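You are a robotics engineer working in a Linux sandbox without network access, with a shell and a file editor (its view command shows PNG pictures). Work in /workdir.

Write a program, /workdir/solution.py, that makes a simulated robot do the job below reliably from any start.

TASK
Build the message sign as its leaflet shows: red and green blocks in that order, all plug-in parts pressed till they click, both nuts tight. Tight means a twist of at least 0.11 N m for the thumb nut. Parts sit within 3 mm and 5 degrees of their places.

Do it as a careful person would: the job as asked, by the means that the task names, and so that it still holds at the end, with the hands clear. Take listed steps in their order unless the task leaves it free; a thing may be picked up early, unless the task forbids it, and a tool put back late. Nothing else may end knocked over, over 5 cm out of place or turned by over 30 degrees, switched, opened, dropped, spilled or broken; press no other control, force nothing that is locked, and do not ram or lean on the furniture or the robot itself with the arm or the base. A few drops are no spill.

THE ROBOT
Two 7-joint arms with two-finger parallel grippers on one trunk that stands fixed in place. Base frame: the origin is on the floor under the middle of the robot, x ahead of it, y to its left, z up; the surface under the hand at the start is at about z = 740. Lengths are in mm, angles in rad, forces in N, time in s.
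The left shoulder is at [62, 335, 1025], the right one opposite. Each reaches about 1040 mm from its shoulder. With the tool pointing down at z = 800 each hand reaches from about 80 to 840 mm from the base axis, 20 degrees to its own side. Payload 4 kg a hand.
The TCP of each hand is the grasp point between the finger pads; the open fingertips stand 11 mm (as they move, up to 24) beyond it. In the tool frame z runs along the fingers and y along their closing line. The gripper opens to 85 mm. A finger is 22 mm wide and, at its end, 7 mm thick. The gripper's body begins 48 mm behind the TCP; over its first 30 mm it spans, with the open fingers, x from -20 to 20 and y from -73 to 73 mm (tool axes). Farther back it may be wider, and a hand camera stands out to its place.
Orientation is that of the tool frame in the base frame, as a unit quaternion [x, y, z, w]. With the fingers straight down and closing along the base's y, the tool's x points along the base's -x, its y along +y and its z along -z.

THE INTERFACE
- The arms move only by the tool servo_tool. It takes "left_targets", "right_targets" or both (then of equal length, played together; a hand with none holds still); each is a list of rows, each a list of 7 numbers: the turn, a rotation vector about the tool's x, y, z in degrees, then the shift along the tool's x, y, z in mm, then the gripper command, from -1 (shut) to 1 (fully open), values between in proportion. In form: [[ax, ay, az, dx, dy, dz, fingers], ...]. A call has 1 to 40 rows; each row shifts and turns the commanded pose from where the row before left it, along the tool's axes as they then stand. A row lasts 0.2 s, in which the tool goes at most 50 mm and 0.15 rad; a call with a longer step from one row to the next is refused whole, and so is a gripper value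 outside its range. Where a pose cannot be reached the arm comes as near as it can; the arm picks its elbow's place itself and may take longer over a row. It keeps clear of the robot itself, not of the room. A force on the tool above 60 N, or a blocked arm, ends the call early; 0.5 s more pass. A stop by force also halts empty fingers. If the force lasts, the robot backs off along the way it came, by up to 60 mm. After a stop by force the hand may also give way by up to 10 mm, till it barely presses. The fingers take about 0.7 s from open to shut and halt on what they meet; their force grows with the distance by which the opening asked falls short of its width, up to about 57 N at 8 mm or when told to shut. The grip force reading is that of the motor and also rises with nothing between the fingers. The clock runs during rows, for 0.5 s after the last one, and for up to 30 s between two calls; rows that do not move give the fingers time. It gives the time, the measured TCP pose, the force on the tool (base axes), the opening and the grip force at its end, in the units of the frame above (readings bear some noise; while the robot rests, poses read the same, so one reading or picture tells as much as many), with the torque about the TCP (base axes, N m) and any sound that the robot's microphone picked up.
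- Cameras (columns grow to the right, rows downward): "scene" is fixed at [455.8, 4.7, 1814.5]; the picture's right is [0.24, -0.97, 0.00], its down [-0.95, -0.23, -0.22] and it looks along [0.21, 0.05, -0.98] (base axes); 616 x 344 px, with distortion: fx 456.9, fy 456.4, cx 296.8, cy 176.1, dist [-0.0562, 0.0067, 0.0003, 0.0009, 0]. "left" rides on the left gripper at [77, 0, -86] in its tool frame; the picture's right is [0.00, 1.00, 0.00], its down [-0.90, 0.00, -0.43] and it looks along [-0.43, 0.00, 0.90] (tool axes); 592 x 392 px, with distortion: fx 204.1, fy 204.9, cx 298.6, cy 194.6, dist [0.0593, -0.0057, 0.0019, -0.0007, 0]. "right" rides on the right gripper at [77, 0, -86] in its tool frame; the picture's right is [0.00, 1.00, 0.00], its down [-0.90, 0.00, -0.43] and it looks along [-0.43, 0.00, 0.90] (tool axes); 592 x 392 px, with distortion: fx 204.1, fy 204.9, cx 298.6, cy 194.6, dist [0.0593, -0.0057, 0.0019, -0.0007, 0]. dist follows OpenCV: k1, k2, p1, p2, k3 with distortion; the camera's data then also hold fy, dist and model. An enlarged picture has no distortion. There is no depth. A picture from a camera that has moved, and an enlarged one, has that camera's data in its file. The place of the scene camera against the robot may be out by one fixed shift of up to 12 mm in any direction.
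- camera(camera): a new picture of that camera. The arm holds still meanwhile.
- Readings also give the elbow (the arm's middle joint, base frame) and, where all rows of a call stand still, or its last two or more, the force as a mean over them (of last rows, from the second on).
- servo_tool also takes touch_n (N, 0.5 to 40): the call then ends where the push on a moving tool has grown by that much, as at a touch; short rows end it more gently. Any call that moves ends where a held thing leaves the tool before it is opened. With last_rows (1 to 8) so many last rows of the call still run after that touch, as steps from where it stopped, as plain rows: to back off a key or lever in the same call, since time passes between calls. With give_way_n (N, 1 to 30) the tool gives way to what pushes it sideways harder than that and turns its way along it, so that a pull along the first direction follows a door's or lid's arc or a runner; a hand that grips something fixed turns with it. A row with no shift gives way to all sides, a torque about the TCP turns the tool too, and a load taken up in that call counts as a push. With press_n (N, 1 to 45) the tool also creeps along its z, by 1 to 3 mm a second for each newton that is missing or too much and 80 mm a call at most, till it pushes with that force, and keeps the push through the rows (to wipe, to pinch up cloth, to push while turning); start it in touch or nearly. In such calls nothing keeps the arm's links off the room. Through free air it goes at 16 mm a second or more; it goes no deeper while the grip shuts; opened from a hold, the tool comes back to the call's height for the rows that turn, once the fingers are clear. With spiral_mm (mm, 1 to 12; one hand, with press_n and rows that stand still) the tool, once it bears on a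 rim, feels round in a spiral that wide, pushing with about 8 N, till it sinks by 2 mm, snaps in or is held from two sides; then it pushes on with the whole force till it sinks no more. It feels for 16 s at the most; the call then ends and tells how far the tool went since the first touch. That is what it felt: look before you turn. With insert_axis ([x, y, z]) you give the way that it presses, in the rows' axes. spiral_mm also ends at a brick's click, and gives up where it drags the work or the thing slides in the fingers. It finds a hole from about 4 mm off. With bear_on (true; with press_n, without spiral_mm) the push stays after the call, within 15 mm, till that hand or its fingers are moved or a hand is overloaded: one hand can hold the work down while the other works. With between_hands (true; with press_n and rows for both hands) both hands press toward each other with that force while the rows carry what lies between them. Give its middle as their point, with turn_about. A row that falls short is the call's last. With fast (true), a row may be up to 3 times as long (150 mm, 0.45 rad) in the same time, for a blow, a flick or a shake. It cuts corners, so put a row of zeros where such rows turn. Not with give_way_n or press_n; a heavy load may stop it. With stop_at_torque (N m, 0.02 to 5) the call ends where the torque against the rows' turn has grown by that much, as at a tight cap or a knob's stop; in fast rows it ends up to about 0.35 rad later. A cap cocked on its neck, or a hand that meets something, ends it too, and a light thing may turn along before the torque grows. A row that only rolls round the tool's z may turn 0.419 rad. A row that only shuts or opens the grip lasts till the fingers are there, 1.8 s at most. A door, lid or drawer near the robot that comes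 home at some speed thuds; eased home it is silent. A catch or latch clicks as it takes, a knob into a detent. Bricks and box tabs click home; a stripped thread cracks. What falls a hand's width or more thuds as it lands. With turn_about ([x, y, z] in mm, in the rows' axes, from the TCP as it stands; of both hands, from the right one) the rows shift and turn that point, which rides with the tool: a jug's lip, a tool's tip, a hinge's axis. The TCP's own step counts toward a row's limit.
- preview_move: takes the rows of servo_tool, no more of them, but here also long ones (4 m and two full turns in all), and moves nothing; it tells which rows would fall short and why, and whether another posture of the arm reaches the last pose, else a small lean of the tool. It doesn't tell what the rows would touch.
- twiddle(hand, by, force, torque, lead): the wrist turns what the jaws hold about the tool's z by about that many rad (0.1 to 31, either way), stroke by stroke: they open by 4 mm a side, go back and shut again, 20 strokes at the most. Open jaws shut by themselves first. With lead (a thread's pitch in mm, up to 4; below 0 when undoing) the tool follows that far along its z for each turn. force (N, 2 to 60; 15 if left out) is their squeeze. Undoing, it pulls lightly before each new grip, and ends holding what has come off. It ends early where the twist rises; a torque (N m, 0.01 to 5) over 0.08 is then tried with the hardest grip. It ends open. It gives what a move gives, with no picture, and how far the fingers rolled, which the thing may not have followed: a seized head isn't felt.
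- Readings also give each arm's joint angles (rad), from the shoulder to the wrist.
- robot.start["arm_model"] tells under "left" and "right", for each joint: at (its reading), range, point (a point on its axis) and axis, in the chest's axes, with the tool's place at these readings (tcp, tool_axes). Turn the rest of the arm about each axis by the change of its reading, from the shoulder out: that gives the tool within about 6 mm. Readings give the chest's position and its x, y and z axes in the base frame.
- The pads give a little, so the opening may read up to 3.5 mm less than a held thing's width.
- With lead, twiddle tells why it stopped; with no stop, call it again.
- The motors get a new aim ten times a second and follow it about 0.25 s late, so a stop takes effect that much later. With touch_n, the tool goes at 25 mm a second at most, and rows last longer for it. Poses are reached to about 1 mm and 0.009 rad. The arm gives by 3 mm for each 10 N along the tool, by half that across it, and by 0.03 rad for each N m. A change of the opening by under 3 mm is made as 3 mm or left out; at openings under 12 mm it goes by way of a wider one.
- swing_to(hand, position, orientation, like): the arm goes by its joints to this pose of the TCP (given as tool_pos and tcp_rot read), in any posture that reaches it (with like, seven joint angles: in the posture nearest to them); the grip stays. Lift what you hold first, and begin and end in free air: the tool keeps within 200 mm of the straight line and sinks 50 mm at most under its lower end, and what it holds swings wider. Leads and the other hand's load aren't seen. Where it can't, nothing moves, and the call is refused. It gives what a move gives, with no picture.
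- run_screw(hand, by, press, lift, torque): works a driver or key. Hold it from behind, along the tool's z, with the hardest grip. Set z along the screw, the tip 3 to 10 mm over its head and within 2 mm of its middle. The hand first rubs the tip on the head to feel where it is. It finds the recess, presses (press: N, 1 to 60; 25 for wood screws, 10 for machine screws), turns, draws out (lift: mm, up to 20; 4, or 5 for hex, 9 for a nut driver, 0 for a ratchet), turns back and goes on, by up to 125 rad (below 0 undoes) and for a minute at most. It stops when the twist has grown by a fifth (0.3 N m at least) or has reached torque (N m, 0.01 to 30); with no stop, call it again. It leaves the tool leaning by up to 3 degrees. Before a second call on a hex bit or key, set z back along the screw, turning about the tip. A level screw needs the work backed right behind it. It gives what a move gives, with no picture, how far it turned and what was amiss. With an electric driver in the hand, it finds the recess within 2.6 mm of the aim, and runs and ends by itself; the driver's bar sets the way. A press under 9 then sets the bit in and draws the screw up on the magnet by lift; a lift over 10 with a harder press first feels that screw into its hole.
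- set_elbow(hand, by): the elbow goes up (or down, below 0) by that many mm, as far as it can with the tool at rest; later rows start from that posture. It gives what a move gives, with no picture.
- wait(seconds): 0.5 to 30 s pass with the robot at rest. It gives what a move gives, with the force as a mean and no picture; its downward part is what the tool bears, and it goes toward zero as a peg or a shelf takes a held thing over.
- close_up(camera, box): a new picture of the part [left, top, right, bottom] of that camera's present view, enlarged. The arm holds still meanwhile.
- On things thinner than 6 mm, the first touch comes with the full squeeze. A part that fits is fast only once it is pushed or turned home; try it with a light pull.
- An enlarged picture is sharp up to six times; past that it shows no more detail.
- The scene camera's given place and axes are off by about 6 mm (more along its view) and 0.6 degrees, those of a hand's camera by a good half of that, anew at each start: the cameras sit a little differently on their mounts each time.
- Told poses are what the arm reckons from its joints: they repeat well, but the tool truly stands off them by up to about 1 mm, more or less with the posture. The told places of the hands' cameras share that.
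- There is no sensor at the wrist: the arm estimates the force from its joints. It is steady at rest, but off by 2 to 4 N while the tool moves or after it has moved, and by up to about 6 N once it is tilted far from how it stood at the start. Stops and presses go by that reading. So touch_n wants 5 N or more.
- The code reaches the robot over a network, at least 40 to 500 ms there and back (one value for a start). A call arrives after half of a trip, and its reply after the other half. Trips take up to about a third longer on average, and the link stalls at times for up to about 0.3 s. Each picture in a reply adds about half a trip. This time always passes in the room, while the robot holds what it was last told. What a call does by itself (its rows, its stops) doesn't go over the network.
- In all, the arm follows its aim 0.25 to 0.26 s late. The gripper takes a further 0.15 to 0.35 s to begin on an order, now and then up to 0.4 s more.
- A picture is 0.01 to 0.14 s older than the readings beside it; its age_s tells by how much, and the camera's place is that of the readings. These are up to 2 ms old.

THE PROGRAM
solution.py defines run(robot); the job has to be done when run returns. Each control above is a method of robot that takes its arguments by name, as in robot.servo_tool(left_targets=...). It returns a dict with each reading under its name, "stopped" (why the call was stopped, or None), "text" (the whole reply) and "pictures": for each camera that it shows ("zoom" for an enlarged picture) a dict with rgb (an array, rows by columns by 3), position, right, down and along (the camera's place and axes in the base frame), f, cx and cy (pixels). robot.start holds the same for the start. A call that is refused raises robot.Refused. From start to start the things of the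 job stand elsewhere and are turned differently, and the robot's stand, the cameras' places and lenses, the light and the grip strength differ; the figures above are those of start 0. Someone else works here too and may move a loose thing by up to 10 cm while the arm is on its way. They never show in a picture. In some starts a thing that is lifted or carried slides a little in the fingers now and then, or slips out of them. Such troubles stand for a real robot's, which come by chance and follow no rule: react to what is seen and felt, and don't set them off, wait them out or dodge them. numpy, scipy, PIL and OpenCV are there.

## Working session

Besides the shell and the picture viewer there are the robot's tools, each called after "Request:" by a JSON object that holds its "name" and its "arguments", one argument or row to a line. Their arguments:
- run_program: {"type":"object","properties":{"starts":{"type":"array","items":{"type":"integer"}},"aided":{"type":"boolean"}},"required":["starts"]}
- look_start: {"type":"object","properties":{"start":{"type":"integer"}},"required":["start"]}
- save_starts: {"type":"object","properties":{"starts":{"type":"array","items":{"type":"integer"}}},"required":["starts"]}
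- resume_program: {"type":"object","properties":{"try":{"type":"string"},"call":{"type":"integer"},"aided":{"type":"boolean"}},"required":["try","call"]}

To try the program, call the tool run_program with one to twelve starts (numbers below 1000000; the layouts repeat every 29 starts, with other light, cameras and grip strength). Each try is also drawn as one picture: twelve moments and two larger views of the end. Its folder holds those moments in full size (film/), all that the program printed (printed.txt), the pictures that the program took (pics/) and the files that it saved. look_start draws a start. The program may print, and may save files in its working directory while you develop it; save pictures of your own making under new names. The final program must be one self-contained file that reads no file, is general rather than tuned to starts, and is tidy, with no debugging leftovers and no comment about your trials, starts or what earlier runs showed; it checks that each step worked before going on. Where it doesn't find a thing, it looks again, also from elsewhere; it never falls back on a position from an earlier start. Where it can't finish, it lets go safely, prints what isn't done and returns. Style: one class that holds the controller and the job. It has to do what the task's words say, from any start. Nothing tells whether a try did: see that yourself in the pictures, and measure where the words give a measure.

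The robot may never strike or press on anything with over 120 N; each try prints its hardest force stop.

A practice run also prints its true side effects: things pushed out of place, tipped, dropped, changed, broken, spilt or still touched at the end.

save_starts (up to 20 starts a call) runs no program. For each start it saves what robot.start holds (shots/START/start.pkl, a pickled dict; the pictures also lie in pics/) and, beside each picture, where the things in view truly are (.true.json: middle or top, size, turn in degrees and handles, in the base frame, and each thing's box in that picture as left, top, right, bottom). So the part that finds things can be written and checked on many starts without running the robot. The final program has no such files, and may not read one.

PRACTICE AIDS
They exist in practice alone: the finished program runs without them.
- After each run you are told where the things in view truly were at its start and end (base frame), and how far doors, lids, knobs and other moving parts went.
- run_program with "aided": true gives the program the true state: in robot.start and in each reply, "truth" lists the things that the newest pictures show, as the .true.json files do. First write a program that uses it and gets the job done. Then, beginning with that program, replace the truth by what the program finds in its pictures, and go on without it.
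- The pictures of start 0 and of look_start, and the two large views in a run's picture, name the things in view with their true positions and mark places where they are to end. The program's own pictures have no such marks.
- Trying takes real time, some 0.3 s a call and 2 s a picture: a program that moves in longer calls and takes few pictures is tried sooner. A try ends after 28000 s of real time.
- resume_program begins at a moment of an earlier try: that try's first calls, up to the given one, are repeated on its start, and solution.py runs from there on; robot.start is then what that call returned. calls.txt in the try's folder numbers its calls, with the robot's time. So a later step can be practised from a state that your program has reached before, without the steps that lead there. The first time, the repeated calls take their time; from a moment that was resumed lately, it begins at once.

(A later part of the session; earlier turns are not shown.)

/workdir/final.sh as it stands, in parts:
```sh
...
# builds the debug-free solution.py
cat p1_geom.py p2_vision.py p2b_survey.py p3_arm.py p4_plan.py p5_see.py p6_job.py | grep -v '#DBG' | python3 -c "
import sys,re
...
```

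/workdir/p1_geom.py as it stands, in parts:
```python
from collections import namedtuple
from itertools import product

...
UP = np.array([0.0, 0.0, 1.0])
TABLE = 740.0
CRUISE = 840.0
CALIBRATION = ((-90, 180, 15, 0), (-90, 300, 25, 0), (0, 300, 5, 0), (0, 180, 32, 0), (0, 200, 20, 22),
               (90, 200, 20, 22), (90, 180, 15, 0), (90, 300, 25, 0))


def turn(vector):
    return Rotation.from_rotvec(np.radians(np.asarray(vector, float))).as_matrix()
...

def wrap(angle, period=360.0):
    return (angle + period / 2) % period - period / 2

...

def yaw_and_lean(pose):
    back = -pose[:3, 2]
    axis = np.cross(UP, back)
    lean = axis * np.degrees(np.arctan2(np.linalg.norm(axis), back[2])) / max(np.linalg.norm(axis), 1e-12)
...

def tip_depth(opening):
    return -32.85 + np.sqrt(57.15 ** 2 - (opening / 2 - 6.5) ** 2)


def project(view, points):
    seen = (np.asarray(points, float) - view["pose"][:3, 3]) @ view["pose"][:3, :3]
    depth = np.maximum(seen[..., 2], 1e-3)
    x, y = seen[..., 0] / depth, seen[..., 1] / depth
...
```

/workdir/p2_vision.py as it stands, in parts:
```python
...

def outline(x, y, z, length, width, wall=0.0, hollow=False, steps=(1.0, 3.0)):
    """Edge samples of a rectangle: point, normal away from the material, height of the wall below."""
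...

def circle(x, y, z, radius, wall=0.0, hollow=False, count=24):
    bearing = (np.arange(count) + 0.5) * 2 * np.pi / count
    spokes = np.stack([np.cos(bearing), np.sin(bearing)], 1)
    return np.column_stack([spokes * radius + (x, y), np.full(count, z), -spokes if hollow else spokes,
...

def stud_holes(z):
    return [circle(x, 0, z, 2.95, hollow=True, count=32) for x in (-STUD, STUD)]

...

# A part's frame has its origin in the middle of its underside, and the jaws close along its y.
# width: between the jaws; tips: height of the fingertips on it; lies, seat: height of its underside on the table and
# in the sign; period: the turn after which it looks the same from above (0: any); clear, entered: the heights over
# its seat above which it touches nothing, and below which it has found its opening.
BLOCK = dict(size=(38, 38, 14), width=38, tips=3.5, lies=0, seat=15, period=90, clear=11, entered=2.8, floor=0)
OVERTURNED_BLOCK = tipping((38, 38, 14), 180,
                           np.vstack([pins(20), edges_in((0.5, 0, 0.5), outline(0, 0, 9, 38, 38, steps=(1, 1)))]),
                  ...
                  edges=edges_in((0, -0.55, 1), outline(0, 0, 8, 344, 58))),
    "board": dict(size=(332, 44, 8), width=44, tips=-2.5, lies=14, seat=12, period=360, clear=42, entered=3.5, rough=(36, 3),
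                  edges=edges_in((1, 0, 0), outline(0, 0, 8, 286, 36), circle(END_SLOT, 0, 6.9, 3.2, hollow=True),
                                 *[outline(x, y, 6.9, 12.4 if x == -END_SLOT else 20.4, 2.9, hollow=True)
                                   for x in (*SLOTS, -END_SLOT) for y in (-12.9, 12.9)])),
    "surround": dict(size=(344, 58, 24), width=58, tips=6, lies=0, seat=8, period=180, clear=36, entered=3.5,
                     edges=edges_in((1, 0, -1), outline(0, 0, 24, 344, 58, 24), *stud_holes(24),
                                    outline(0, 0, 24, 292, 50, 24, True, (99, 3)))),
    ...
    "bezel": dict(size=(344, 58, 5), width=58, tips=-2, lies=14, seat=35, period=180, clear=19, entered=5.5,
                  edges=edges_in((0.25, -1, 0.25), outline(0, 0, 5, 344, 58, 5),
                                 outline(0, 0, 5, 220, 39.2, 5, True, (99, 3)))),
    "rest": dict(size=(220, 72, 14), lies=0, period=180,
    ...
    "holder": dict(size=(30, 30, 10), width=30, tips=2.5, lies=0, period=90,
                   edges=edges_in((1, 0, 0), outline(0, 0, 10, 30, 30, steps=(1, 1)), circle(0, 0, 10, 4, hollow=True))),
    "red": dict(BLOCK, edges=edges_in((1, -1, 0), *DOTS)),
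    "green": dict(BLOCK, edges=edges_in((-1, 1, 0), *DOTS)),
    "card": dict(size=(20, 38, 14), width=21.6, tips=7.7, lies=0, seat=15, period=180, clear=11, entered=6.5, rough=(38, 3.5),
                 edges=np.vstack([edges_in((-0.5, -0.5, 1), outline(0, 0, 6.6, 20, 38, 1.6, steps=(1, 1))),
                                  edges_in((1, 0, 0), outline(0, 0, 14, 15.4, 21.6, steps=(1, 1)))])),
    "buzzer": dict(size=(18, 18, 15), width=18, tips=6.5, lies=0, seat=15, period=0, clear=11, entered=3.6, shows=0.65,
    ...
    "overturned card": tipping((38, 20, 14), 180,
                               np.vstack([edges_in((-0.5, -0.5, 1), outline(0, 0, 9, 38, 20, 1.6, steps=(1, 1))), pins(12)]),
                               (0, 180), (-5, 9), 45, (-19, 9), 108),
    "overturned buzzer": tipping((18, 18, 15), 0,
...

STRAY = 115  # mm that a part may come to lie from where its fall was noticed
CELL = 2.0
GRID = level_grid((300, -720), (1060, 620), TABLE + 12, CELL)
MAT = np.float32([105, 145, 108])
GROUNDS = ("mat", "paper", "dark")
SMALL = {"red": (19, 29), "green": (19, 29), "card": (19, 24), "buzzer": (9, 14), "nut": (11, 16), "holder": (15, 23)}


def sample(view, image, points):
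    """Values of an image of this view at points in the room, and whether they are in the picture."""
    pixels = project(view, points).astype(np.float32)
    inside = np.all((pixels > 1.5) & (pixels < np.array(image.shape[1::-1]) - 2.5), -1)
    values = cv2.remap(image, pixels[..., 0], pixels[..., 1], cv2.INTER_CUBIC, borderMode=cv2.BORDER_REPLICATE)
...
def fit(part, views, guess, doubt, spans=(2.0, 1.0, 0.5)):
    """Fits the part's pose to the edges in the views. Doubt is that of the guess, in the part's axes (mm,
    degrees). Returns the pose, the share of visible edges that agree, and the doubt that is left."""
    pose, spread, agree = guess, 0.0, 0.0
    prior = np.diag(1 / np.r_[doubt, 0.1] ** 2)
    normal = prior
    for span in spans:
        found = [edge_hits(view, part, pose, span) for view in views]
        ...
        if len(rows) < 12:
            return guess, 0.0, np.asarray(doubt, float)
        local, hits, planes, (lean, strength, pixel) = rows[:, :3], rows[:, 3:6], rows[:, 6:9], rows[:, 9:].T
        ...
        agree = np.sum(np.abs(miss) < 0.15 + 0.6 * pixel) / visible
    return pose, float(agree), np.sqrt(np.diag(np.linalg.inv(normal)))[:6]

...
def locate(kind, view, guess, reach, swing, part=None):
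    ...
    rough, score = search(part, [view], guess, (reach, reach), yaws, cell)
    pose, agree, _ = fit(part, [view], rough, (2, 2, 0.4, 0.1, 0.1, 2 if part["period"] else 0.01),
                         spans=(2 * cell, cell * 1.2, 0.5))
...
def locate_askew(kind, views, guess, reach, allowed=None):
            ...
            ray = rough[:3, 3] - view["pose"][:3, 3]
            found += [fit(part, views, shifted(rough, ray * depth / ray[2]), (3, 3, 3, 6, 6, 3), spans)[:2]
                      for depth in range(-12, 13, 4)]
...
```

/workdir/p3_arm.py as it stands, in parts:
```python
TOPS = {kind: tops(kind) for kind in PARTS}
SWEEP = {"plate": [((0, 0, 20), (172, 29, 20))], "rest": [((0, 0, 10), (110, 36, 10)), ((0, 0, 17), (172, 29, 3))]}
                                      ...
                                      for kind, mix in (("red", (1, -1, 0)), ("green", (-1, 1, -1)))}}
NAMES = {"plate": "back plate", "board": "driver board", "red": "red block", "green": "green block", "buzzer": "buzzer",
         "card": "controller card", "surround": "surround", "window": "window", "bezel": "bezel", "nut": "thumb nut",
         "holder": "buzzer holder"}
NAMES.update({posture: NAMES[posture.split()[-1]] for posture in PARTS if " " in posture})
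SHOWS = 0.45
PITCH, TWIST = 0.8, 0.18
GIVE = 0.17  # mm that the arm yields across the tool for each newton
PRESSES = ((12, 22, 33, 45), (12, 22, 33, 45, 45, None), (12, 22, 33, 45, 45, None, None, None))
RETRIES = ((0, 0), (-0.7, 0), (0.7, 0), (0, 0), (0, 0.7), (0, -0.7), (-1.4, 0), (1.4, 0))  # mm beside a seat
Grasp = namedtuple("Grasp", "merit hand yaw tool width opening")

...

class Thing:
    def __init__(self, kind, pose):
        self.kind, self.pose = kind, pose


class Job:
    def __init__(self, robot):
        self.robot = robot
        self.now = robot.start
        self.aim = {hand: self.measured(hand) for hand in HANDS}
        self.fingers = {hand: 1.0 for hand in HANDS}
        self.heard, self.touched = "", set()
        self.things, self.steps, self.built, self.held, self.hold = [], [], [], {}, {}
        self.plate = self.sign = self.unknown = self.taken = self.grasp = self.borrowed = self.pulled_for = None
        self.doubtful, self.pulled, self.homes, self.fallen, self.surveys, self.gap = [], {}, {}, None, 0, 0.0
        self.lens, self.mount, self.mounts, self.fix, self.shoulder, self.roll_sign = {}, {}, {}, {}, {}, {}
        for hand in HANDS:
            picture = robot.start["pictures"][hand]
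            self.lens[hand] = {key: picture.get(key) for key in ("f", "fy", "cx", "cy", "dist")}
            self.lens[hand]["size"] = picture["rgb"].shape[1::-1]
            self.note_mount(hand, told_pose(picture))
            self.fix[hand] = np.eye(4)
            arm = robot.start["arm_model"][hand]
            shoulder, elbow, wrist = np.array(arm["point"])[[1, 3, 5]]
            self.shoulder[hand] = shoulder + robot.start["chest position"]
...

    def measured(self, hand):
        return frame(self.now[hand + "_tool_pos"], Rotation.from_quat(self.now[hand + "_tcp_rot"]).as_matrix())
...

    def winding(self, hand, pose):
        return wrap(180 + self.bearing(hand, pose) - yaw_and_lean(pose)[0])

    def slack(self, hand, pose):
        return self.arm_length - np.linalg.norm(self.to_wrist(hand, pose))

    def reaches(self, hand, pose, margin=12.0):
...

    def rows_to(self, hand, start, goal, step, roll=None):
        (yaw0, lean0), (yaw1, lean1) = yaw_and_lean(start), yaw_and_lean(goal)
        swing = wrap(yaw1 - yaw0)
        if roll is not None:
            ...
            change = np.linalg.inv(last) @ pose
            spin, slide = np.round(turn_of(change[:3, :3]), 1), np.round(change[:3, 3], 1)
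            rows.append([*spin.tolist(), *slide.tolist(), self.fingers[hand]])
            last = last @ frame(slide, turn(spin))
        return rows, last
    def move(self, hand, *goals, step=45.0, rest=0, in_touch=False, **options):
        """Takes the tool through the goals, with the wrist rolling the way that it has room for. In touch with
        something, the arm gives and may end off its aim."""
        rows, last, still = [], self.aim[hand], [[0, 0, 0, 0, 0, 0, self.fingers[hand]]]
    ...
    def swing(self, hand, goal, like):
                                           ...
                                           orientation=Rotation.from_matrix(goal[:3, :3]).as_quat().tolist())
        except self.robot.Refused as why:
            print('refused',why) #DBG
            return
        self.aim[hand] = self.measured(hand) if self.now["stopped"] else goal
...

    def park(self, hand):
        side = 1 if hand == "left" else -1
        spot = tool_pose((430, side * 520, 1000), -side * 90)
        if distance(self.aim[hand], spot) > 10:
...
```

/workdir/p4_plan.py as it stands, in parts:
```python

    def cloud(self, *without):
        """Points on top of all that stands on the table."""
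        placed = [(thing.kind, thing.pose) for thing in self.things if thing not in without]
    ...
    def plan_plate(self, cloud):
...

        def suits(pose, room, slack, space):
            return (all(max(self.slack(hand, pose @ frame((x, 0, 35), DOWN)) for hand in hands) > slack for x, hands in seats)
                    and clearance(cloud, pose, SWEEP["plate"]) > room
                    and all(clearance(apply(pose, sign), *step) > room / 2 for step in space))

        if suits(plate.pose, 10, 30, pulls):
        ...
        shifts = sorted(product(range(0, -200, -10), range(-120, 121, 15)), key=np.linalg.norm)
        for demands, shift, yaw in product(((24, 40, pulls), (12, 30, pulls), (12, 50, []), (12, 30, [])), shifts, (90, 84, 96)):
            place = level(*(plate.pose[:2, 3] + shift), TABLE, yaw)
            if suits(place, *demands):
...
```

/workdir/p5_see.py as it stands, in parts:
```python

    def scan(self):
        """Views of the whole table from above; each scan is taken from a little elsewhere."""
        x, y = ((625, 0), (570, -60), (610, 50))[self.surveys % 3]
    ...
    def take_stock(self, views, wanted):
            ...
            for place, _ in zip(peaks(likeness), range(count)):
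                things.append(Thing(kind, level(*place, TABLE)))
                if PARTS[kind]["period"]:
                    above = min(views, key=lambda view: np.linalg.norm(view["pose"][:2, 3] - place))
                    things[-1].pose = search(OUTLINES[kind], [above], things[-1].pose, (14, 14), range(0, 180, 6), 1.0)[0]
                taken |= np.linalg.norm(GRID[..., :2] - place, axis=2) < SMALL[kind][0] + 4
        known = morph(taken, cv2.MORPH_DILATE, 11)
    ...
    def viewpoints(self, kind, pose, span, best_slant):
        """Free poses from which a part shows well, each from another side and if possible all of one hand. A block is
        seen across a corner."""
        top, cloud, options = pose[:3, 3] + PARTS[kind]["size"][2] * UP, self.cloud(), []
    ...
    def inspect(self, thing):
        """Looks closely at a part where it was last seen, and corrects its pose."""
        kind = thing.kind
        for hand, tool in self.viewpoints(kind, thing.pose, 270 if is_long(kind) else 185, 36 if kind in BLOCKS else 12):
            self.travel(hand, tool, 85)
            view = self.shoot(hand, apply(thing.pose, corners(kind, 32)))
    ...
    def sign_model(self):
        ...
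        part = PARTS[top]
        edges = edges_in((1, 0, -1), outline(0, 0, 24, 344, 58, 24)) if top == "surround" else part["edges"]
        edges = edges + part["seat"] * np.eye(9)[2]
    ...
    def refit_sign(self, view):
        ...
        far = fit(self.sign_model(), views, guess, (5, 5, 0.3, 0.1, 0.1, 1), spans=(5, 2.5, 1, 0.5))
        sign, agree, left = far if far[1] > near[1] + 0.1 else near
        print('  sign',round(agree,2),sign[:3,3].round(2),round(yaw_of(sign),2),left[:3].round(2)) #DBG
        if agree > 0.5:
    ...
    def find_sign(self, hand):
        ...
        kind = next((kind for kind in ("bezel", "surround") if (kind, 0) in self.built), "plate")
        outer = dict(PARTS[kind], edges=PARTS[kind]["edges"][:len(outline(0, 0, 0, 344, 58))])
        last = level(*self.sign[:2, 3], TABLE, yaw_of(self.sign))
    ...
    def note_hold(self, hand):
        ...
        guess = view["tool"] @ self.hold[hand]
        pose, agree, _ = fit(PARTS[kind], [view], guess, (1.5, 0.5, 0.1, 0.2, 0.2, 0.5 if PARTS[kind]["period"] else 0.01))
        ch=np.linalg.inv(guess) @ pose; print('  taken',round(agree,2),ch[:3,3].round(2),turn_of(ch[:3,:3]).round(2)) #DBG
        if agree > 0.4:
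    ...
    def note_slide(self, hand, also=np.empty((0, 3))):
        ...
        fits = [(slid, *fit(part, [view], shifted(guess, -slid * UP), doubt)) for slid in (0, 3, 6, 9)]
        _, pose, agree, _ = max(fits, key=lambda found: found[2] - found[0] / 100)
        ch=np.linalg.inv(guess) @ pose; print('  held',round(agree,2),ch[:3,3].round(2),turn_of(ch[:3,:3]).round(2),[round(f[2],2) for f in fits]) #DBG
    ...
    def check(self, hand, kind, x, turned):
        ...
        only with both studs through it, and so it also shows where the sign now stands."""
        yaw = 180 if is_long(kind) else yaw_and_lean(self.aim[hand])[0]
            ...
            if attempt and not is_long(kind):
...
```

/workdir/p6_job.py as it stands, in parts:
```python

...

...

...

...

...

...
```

```bash
cd /workdir && cat > tmp/e1.py <<'E'
from ed import sub
g='p1_geom.py'
sub(g,'from collections import namedtuple\n','''"""Builds the message sign with a two-armed robot.

The hand cameras survey the table, read the order of the blocks from the leaflet and are calibrated on a block. Each
part is then looked at closely, taken up, lined up with its seat in a picture that shows both, and fitted by feel.
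Plug-in parts are pressed till they click, nuts are turned till the twist has risen, and the rest is checked in a
picture. After any trouble the table is surveyed again, and a part that has fallen is first laid the right way up.

Poses are 4 x 4 matrices in the base frame; lengths are in mm, angles in degrees and forces in N.
"""
from collections import namedtuple
''')
sub(g,'''TABLE = 740.0
CRUISE = 840.0
CALIBRATION = ((-90, 180, 15, 0), (-90, 300, 25, 0), (0, 300, 5, 0), (0, 180, 32, 0), (0, 200, 20, 22),
               (90, 200, 20, 22), (90, 180, 15, 0), (90, 300, 25, 0))


def turn(''','''TABLE = 740.0


# Geometry

def turn(''')
sub(g,'''def wrap(angle, period=360.0):
    return (angle + period / 2) % period - period / 2''','''def wrap(degrees, period=360.0):
    return (degrees + period / 2) % period - period / 2''')
sub(g,'''def yaw_and_lean(pose):
''','''def yaw_and_lean(pose):
    """The inverse of tool_pose: the tool's turn about the vertical, and how it leans from pointing down."""
''')
sub(g,'''def tip_depth(opening):
''','''def tip_depth(opening):
    """How far the fingertips stand beyond the TCP."""
''')
sub(g,'''def project(view, points):
''','''def project(view, points):
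    """The pixels at which a view shows points in the room."""
''')
v='p2_vision.py'
sub(v,'''def outline(x, y''','''# The parts

def outline(x, y''')
sub(v,'''def circle(x, y, z, radius, wall=0.0, hollow=False, count=24):
''','''def circle(x, y, z, radius, wall=0.0, hollow=False, count=24):
    """Edge samples of a circle, as in outline."""
''')
sub(v,'''def stud_holes(z):
''','''def panel(height):
    """Edge samples of the outside of a layer of the sign."""
    return outline(0, 0, height, 344, 58, height)


def stud_holes(z):
''')
sub(v,'''# A part's frame has its origin in the middle of its underside, and the jaws close along its y.
# width: between the jaws; tips: height of the fingertips on it; lies, seat: height of its underside on the table and
# in the sign; period: the turn after which it looks the same from above (0: any); clear, entered: the heights over
# its seat above which it touches nothing, and below which it has found its opening.
''','''# A part's frame has its origin in the middle of its underside, and the jaws close along its y.
# width: between the jaws; tips: height of the fingertips on it; rough: both of these for only moving it;
# lies, seat: height of its underside on the table and in the sign; period: the turn after which it looks the same
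# from above (0: any); clear, entered: the heights over its seat above which it touches nothing, and below which it
# has found its opening; floor: the level of colour below which its edges are ignored; shows: the least match.
''')
sub(v,'''lies=14, seat=12, period=360, clear=42, entered=3.5, rough=(36, 3),
                  edges=''','''lies=14, seat=12, period=360, clear=42, entered=3.5,
                  rough=(36, 3),
                  edges=''')
sub(v,'''outline(0, 0, 24, 344, 58, 24), *stud_holes(24)''','''panel(24), *stud_holes(24)''')
sub(v,'''edges_in((0.25, -1, 0.25), outline(0, 0, 5, 344, 58, 5),
                                 outline(0, 0, 5, 220, 39.2, 5, True, (99, 3)))),''','''edges_in((0.25, -1, 0.25), panel(5), outline(0, 0, 5, 220, 39.2, 5, True, (99, 3)))),''')
sub(v,'''outline(0, 0, 10, 30, 30, steps=(1, 1)), circle(0, 0, 10, 4, hollow=True))),''','''outline(0, 0, 10, 30, 30, steps=(1, 1)),
                                  circle(0, 0, 10, 4, hollow=True))),''')
sub(v,'''clear=11, entered=6.5, rough=(38, 3.5),
                 edges=''','''clear=11, entered=6.5,
                 rough=(38, 3.5),
                 edges=''')
sub(v,'''outline(0, 0, 9, 38, 20, 1.6, steps=(1, 1))), pins(12)]),''','''outline(0, 0, 9, 38, 20, 1.6, steps=(1, 1))),
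                                          pins(12)]),''')
sub(v,'''
STRAY = 115''','''NAMES = {"plate": "back plate", "board": "driver board", "red": "red block", "green": "green block",
         "buzzer": "buzzer", "card": "controller card", "surround": "surround", "window": "window", "bezel": "bezel",
         "nut": "thumb nut", "holder": "buzzer holder"}
NAMES.update({posture: NAMES[posture.split()[-1]] for posture in PARTS if " " in posture})


# Finding parts in pictures

SHOWS = 0.45  # the least match at which a part counts as seen
STRAY = 115''')
sub(v,'''MAT = np.float32([105, 145, 108])
GROUNDS = ("mat", "paper", "dark")
SMALL = {"red": (19, 29), "green": (19, 29), "card": (19, 24), "buzzer": (9, 14), "nut": (11, 16), "holder": (15, 23)}
''','''MAT = np.float32([105, 145, 108])
GROUNDS = ("mat", "paper", "dark")
# Seen from above, each small part fills the first radius and is clear of the second.
SMALL = {"red": (19, 29), "green": (19, 29), "card": (19, 24), "buzzer": (9, 14), "nut": (11, 16), "holder": (15, 23)}
# From afar a block shows only its outline.
OUTLINES = {"card": PARTS["card"], "holder": PARTS["holder"],
            "red": dict(BLOCK, edges=edges_in((1, -1, 0), outline(0, 0, 14, 37, 37, steps=(1, 1)))),
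            "green": dict(BLOCK, edges=edges_in((-1, 1, -1), outline(0, 0, 14, 37, 37, steps=(1, 1))))}
''')
a='p3_arm.py'
s=open(a).read()
i=s.index('TOPS = {'); j=s.index('Grasp = namedtuple')
s='''

# The robot and the job

TOPS = {kind: tops(kind) for kind in PARTS}
SWEEP = {"plate": [((0, 0, 20), (172, 29, 20))], "rest": [((0, 0, 10), (110, 36, 10)), ((0, 0, 17), (172, 29, 3))]}
CRUISE = TABLE + 100
# The views of a block that calibrate a camera: the tool's roll, the distance, the tilt off the tool's axis, its lean.
CALIBRATION = ((-90, 180, 15, 0), (-90, 300, 25, 0), (0, 300, 5, 0), (0, 180, 32, 0), (0, 200, 20, 22),
               (90, 200, 20, 22), (90, 180, 15, 0), (90, 300, 25, 0))
PITCH = 0.8
TWIST = 0.18  # N m; a nut is tight from 0.11 on
GIVE = 0.17  # mm that the arm yields across the tool for each newton
PRESSES = ((12, 22, 33, 45), (12, 22, 33, 45, 45, None), (12, 22, 33, 45, 45, None, None, None))
RETRIES = ((0, 0), (-0.7, 0), (0.7, 0), (0, 0), (0, 0.7), (0, -0.7), (-1.4, 0), (1.4, 0))  # mm beside a seat
'''+s[j:]
open(a,'w').write(s)
sub(a,'''class Thing:
    def''','''class Thing:
    """Something that lies on the table."""

    def''')
sub(a,'''class Job:
    def __init__(self, robot):
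        self.robot = robot
        self.now = robot.start
        self.aim = {hand: self.measured(hand) for hand in HANDS}
        self.fingers = {hand: 1.0 for hand in HANDS}
        self.heard, self.touched = "", set()
        self.things, self.steps, self.built, self.held, self.hold = [], [], [], {}, {}
        self.plate = self.sign = self.unknown = self.taken = self.grasp = self.borrowed = self.pulled_for = None
        self.doubtful, self.pulled, self.homes, self.fallen, self.surveys, self.gap = [], {}, {}, None, 0, 0.0
        self.lens, self.mount, self.mounts, self.fix, self.shoulder, self.roll_sign = {}, {}, {}, {}, {}, {}
''','''class Job:
    """Controls both arms and builds the sign."""

    def __init__(self, robot):
        self.robot, self.now, self.heard = robot, robot.start, ""
        # The commanded poses and grips, and the hands whose aim may have crept since they touched something.
        self.aim = {hand: self.measured(hand) for hand in HANDS}
        self.fingers, self.touched = {hand: 1.0 for hand in HANDS}, set()
        # The steps of the build, those that are done, the plate, and the pose of the sign.
        self.steps, self.built, self.plate, self.sign = [], [], None, None
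        # The loose things, points on all else, where parts were taken from, and where one was sought in vain.
        self.things, self.unknown, self.homes, self.doubtful, self.surveys = [], None, {}, [], 0
        # The part in a hand, its pose in the tool now and when it was taken, the grasp, and a part that was lost.
        self.held, self.hold, self.taken, self.grasp, self.gap, self.fallen = {}, {}, None, None, 0.0, None
        # What has been moved only to reach something, and has to go back.
        self.pulled, self.pulled_for, self.borrowed = {}, None, None
        # Each camera's lens, its told place on the tool and the fix to that; each arm's build.
        self.lens, self.mount, self.mounts, self.fix, self.shoulder, self.roll_sign = {}, {}, {}, {}, {}, {}
''')
sub(a,'''    def measured(self, hand):''','''    # Moving the arms

    def measured(self, hand):''')
sub(a,'''    def winding(self, hand, pose):
''','''    def winding(self, hand, pose):
        """About how far the last joint is rolled from its middle at a pose."""
''')
sub(a,'''    def slack(self, hand, pose):
''','''    def slack(self, hand, pose):
        """How much farther the arm could stretch from a pose."""
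''')
sub(a,'''    def rows_to(self, hand, start, goal, step, roll=None):
''','''    def rows_to(self, hand, start, goal, step, roll=None):
        """Servo rows along a straight line, turning the way that is nearest to roll, and the pose they end at."""
''')
sub(a,'''            spin, slide = np.round(turn_of(change[:3, :3]), 1), np.round(change[:3, 3], 1)
            rows.append([*spin.tolist(), *slide.tolist(), self.fingers[hand]])
            last = last @ frame(slide, turn(spin))''','''            rotation, slide = np.round(turn_of(change[:3, :3]), 1), np.round(change[:3, 3], 1)
            rows.append([*rotation.tolist(), *slide.tolist(), self.fingers[hand]])
            last = last @ frame(slide, turn(rotation))''')
sub(a,'''"""Takes the tool through the goals, with the wrist rolling the way that it has room for. In touch with
        something, the arm gives and may end off its aim."""''','''"""Takes the tool through the goals, with the wrist rolling the way that it has room for, and tells whether
        it arrived. In touch with something, the arm gives and may end off its aim."""''')
sub(a,'''        except self.robot.Refused as why:
            print('refused',why) #DBG
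''','''        except self.robot.Refused:
            print('refused') #DBG
''')
sub(a,'''    def park(self, hand):
''','''    def park(self, hand):
        """Takes a hand up to its own side, clear of the table and of the other hand."""
''')
p='p4_plan.py'
sub(p,'''
    def cloud(self, *without):''','''
    # Planning

    def cloud(self, *without):''')
sub(p,'''        def suits(pose, room, slack, space):
            return (all(max(self.slack(hand, pose @ frame((x, 0, 35), DOWN)) for hand in hands) > slack for x, hands in seats)
                    and clearance(cloud, pose, SWEEP["plate"]) > room
''','''        def suits(pose, room, slack, space):
            return (all(any(self.slack(hand, pose @ frame((x, 0, 35), DOWN)) > slack for hand in hands)
                        for x, hands in seats)
                    and clearance(cloud, pose, SWEEP["plate"]) > room
''')
sub(p,'''        for demands, shift, yaw in product(((24, 40, pulls), (12, 30, pulls), (12, 50, []), (12, 30, [])), shifts, (90, 84, 96)):
''','''        easing = ((24, 40, pulls), (12, 30, pulls), (12, 50, []), (12, 30, []))
        for demands, shift, yaw in product(easing, shifts, (90, 84, 96)):
''')
e='p5_see.py'
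sub(e,'''
    def scan(self):''','''
    # Looking

    def scan(self):''')
sub(e,'''                things.append(Thing(kind, level(*place, TABLE)))
                if PARTS[kind]["period"]:
                    above = min(views, key=lambda view: np.linalg.norm(view["pose"][:2, 3] - place))
                    things[-1].pose = search(OUTLINES[kind], [above], things[-1].pose, (14, 14), range(0, 180, 6), 1.0)[0]
''','''                pose = level(*place, TABLE)
                if PARTS[kind]["period"]:
                    above = min(views, key=lambda view: np.linalg.norm(view["pose"][:2, 3] - place))
                    pose = search(OUTLINES[kind], [above], pose, (14, 14), range(0, 180, 6), 1.0)[0]
                things.append(Thing(kind, pose))
''')
sub(e,'''        kind = thing.kind
        for hand, tool in self.viewpoints(kind, thing.pose, 270 if is_long(kind) else 185, 36 if kind in BLOCKS else 12):
''','''        kind, span = thing.kind, 270 if is_long(thing.kind) else 185
        for hand, tool in self.viewpoints(kind, thing.pose, span, 36 if kind in BLOCKS else 12):
''')
sub(e,'''        pose, agree, _ = fit(PARTS[kind], [view], guess, (1.5, 0.5, 0.1, 0.2, 0.2, 0.5 if PARTS[kind]["period"] else 0.01))
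''','''        doubt = (1.5, 0.5, 0.1, 0.2, 0.2, 0.5 if PARTS[kind]["period"] else 0.01)
        pose, agree, _ = fit(PARTS[kind], [view], guess, doubt)
''')
sub(e,'''        yaw = 180 if is_long(kind) else yaw_and_lean(self.aim[hand])[0]
''','''        farther, yaw, lean = (80, 180, 15) if is_long(kind) else (0, yaw_and_lean(self.aim[hand])[0], 0)
''')
sub(e,'''span + 80 * is_long(kind), yaw, tilt, leaning(0, 15 * is_long(kind)))''','''span + farther, yaw, tilt, leaning(0, lean))''')
sub(e,'''edges_in((1, 0, -1), outline(0, 0, 24, 344, 58, 24)) if''','''edges_in((1, 0, -1), panel(24)) if''')
sub(e,'''[:len(outline(0, 0, 0, 344, 58))])''','''[:len(panel(0))])''')
sub(e,'''        """Free poses from which a part shows well, each from another side and if possible all of one hand. A block is
        seen across a corner."""''','''        """Free poses from which a part shows well, each from another side and if possible all of one hand. A block
        is seen across a corner."""''')
j='p6_job.py'
sub(j,'''
    def pick(self, thing, grasp):''','''
    # Handling loose parts

    def pick(self, thing, grasp):''')
sub(j,'''    def lower(self, hand, x, turned, aside):''','''    # Fitting parts

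    def lower(self, hand, x, turned, aside):''')
sub(j,'''    def empty_hands(self):''','''    # The job

    def empty_hands(self):''')
sub(j,'''        arrived = self.move(hand, pose @ tool, step=4, touch_n=8)
        print('drag',hand,arrived,''','''        self.move(hand, pose @ tool, step=4, touch_n=8)
        print('drag',hand,''')
sub(j,'''    def pull_nearer(self, thing, rest):
''','''    def pull_nearer(self, thing, rest):
        """Brings a long part within reach by pulling the rest that it lies on."""
''')
sub(j,'''    def lay_plate(self):
''','''    def lay_plate(self):
        """Makes sure that the back plate lies where the sign can be built on it."""
''')
sub(j,'''    def next_step(self):
''','''    def next_step(self):
        """Fits the next part, once what was moved for the one before is back in its place."""
''')
sub(j,'''    def look_again(self):
''','''    def look_again(self):
        """After a trouble: frees the hands, sees to a part that has fallen and surveys the table anew."""
''')
sub(j,'''    def run(self):
        working''','''    def run(self):
        """Builds the sign as far as it can, ends with the hands clear and tells what is not done."""
        working''')
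sub(j,'''                self.move(hand, *(pivot @ level(along, 0, 0, yaw) @ lever for along, yaw in path), step=0.6, in_touch=True)
''','''                poses = [pivot @ level(along, 0, 0, yaw) @ lever for along, yaw in path]
                self.move(hand, *poses, step=0.6, in_touch=True)
''')
# fit no longer returns the doubt that is left
sub(v,'''degrees). Returns the pose, the share of visible edges that agree, and the doubt that is left."""''','''degrees). Returns the pose and the share of visible edges that agree."""''')
sub(v,'''    normal = prior
''','')
sub(v,"return guess, 0.0, np.asarray(doubt, float)","return guess, 0.0")
sub(v,"return pose, float(agree), np.sqrt(np.diag(np.linalg.inv(normal)))[:6]","return pose, float(agree)")
sub(v,"(3, 3, 3, 6, 6, 3), spans)[:2]","(3, 3, 3, 6, 6, 3), spans)")
import re
for f in (v,e):
    s=open(f).read(); s=s.replace('pose, agree, _ = fit(','pose, agree = fit(').replace('_, pose, agree, _ = max(fits','_, pose, agree = max(fits').replace('sign, agree, left = far','sign, agree = far').replace(',left[:3].round(2)','')
    open(f,'w').write(s)
E
./px tmp/e1.py; grep -n -A1 'pose, agree = fit(part, \[view\], rough, (2' p2_vision.py; grep -n 'fit(' p[1-6]*.py | cut -c1-150; cat tmp/g4.out | wc -l
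```

```text
345:    pose, agree = fit(part, [view], rough, (2, 2, 0.4, 0.1, 0.1, 2 if part["period"] else 0.01),
346-                         spans=(2 * cell, cell * 1.2, 0.5))
p2_vision.py:267:def fit(part, views, guess, doubt, spans=(2.0, 1.0, 0.5)):
p2_vision.py:335:    return fit(dict(part, edges=part["edges"][chosen]), views, pose, doubt, spans=(1.0,))[1]
p2_vision.py:345:    pose, agree = fit(part, [view], rough, (2, 2, 0.4, 0.1, 0.1, 2 if part["period"] else 0.01),
p2_vision.py:371:        pose, agree = fit(part, views, match(view, part["lies"], [(0, 0)]), (3, 3, 0.4, 0.1, 0.1, 3), spans)
p2_vision.py:375:            found += [fit(part, views, shifted(rough, ray * depth / ray[2]), (3, 3, 3, 6, 6, 3), spans)
p5_see.py:101:            pose, agree = fit(part, [view], rough, (3, 3, 3, 2, 2, 3), spans=(1.0, 0.6, 0.4))
p5_see.py:204:        near = fit(self.sign_model(), views, guess, (2, 2, 0.3, 0.1, 0.1, 0.3))
p5_see.py:205:        far = fit(self.sign_model(), views, guess, (5, 5, 0.3, 0.1, 0.1, 1), spans=(5, 2.5, 1, 0.5))
p5_see.py:234:        pose, agree = fit(PARTS[kind], [view], guess, doubt)
p5_see.py:248:        fits = [(slid, *fit(part, [view], shifted(guess, -slid * UP), doubt)) for slid in (0, 3, 6, 9)]
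p5_see.py:280:            pose, agree = fit(PARTS[kind], [view], seat, (2, 2, 2, 1, 1, 2), spans=(3, 2, 1, 0.5))
23
```

```bash
cd /workdir && sed -i '346s/^ *spans/                      spans/' p2_vision.py && ./build.sh && ./final.sh tmp/final.py && python3 tmp/lint.py tmp/final.py && awk 'length>120' tmp/final.py; sleep 560; wc -l tmp/g4.out
```

```text
unread attrs set()
no doc: ['__init__']
49 tmp/g4.out
```

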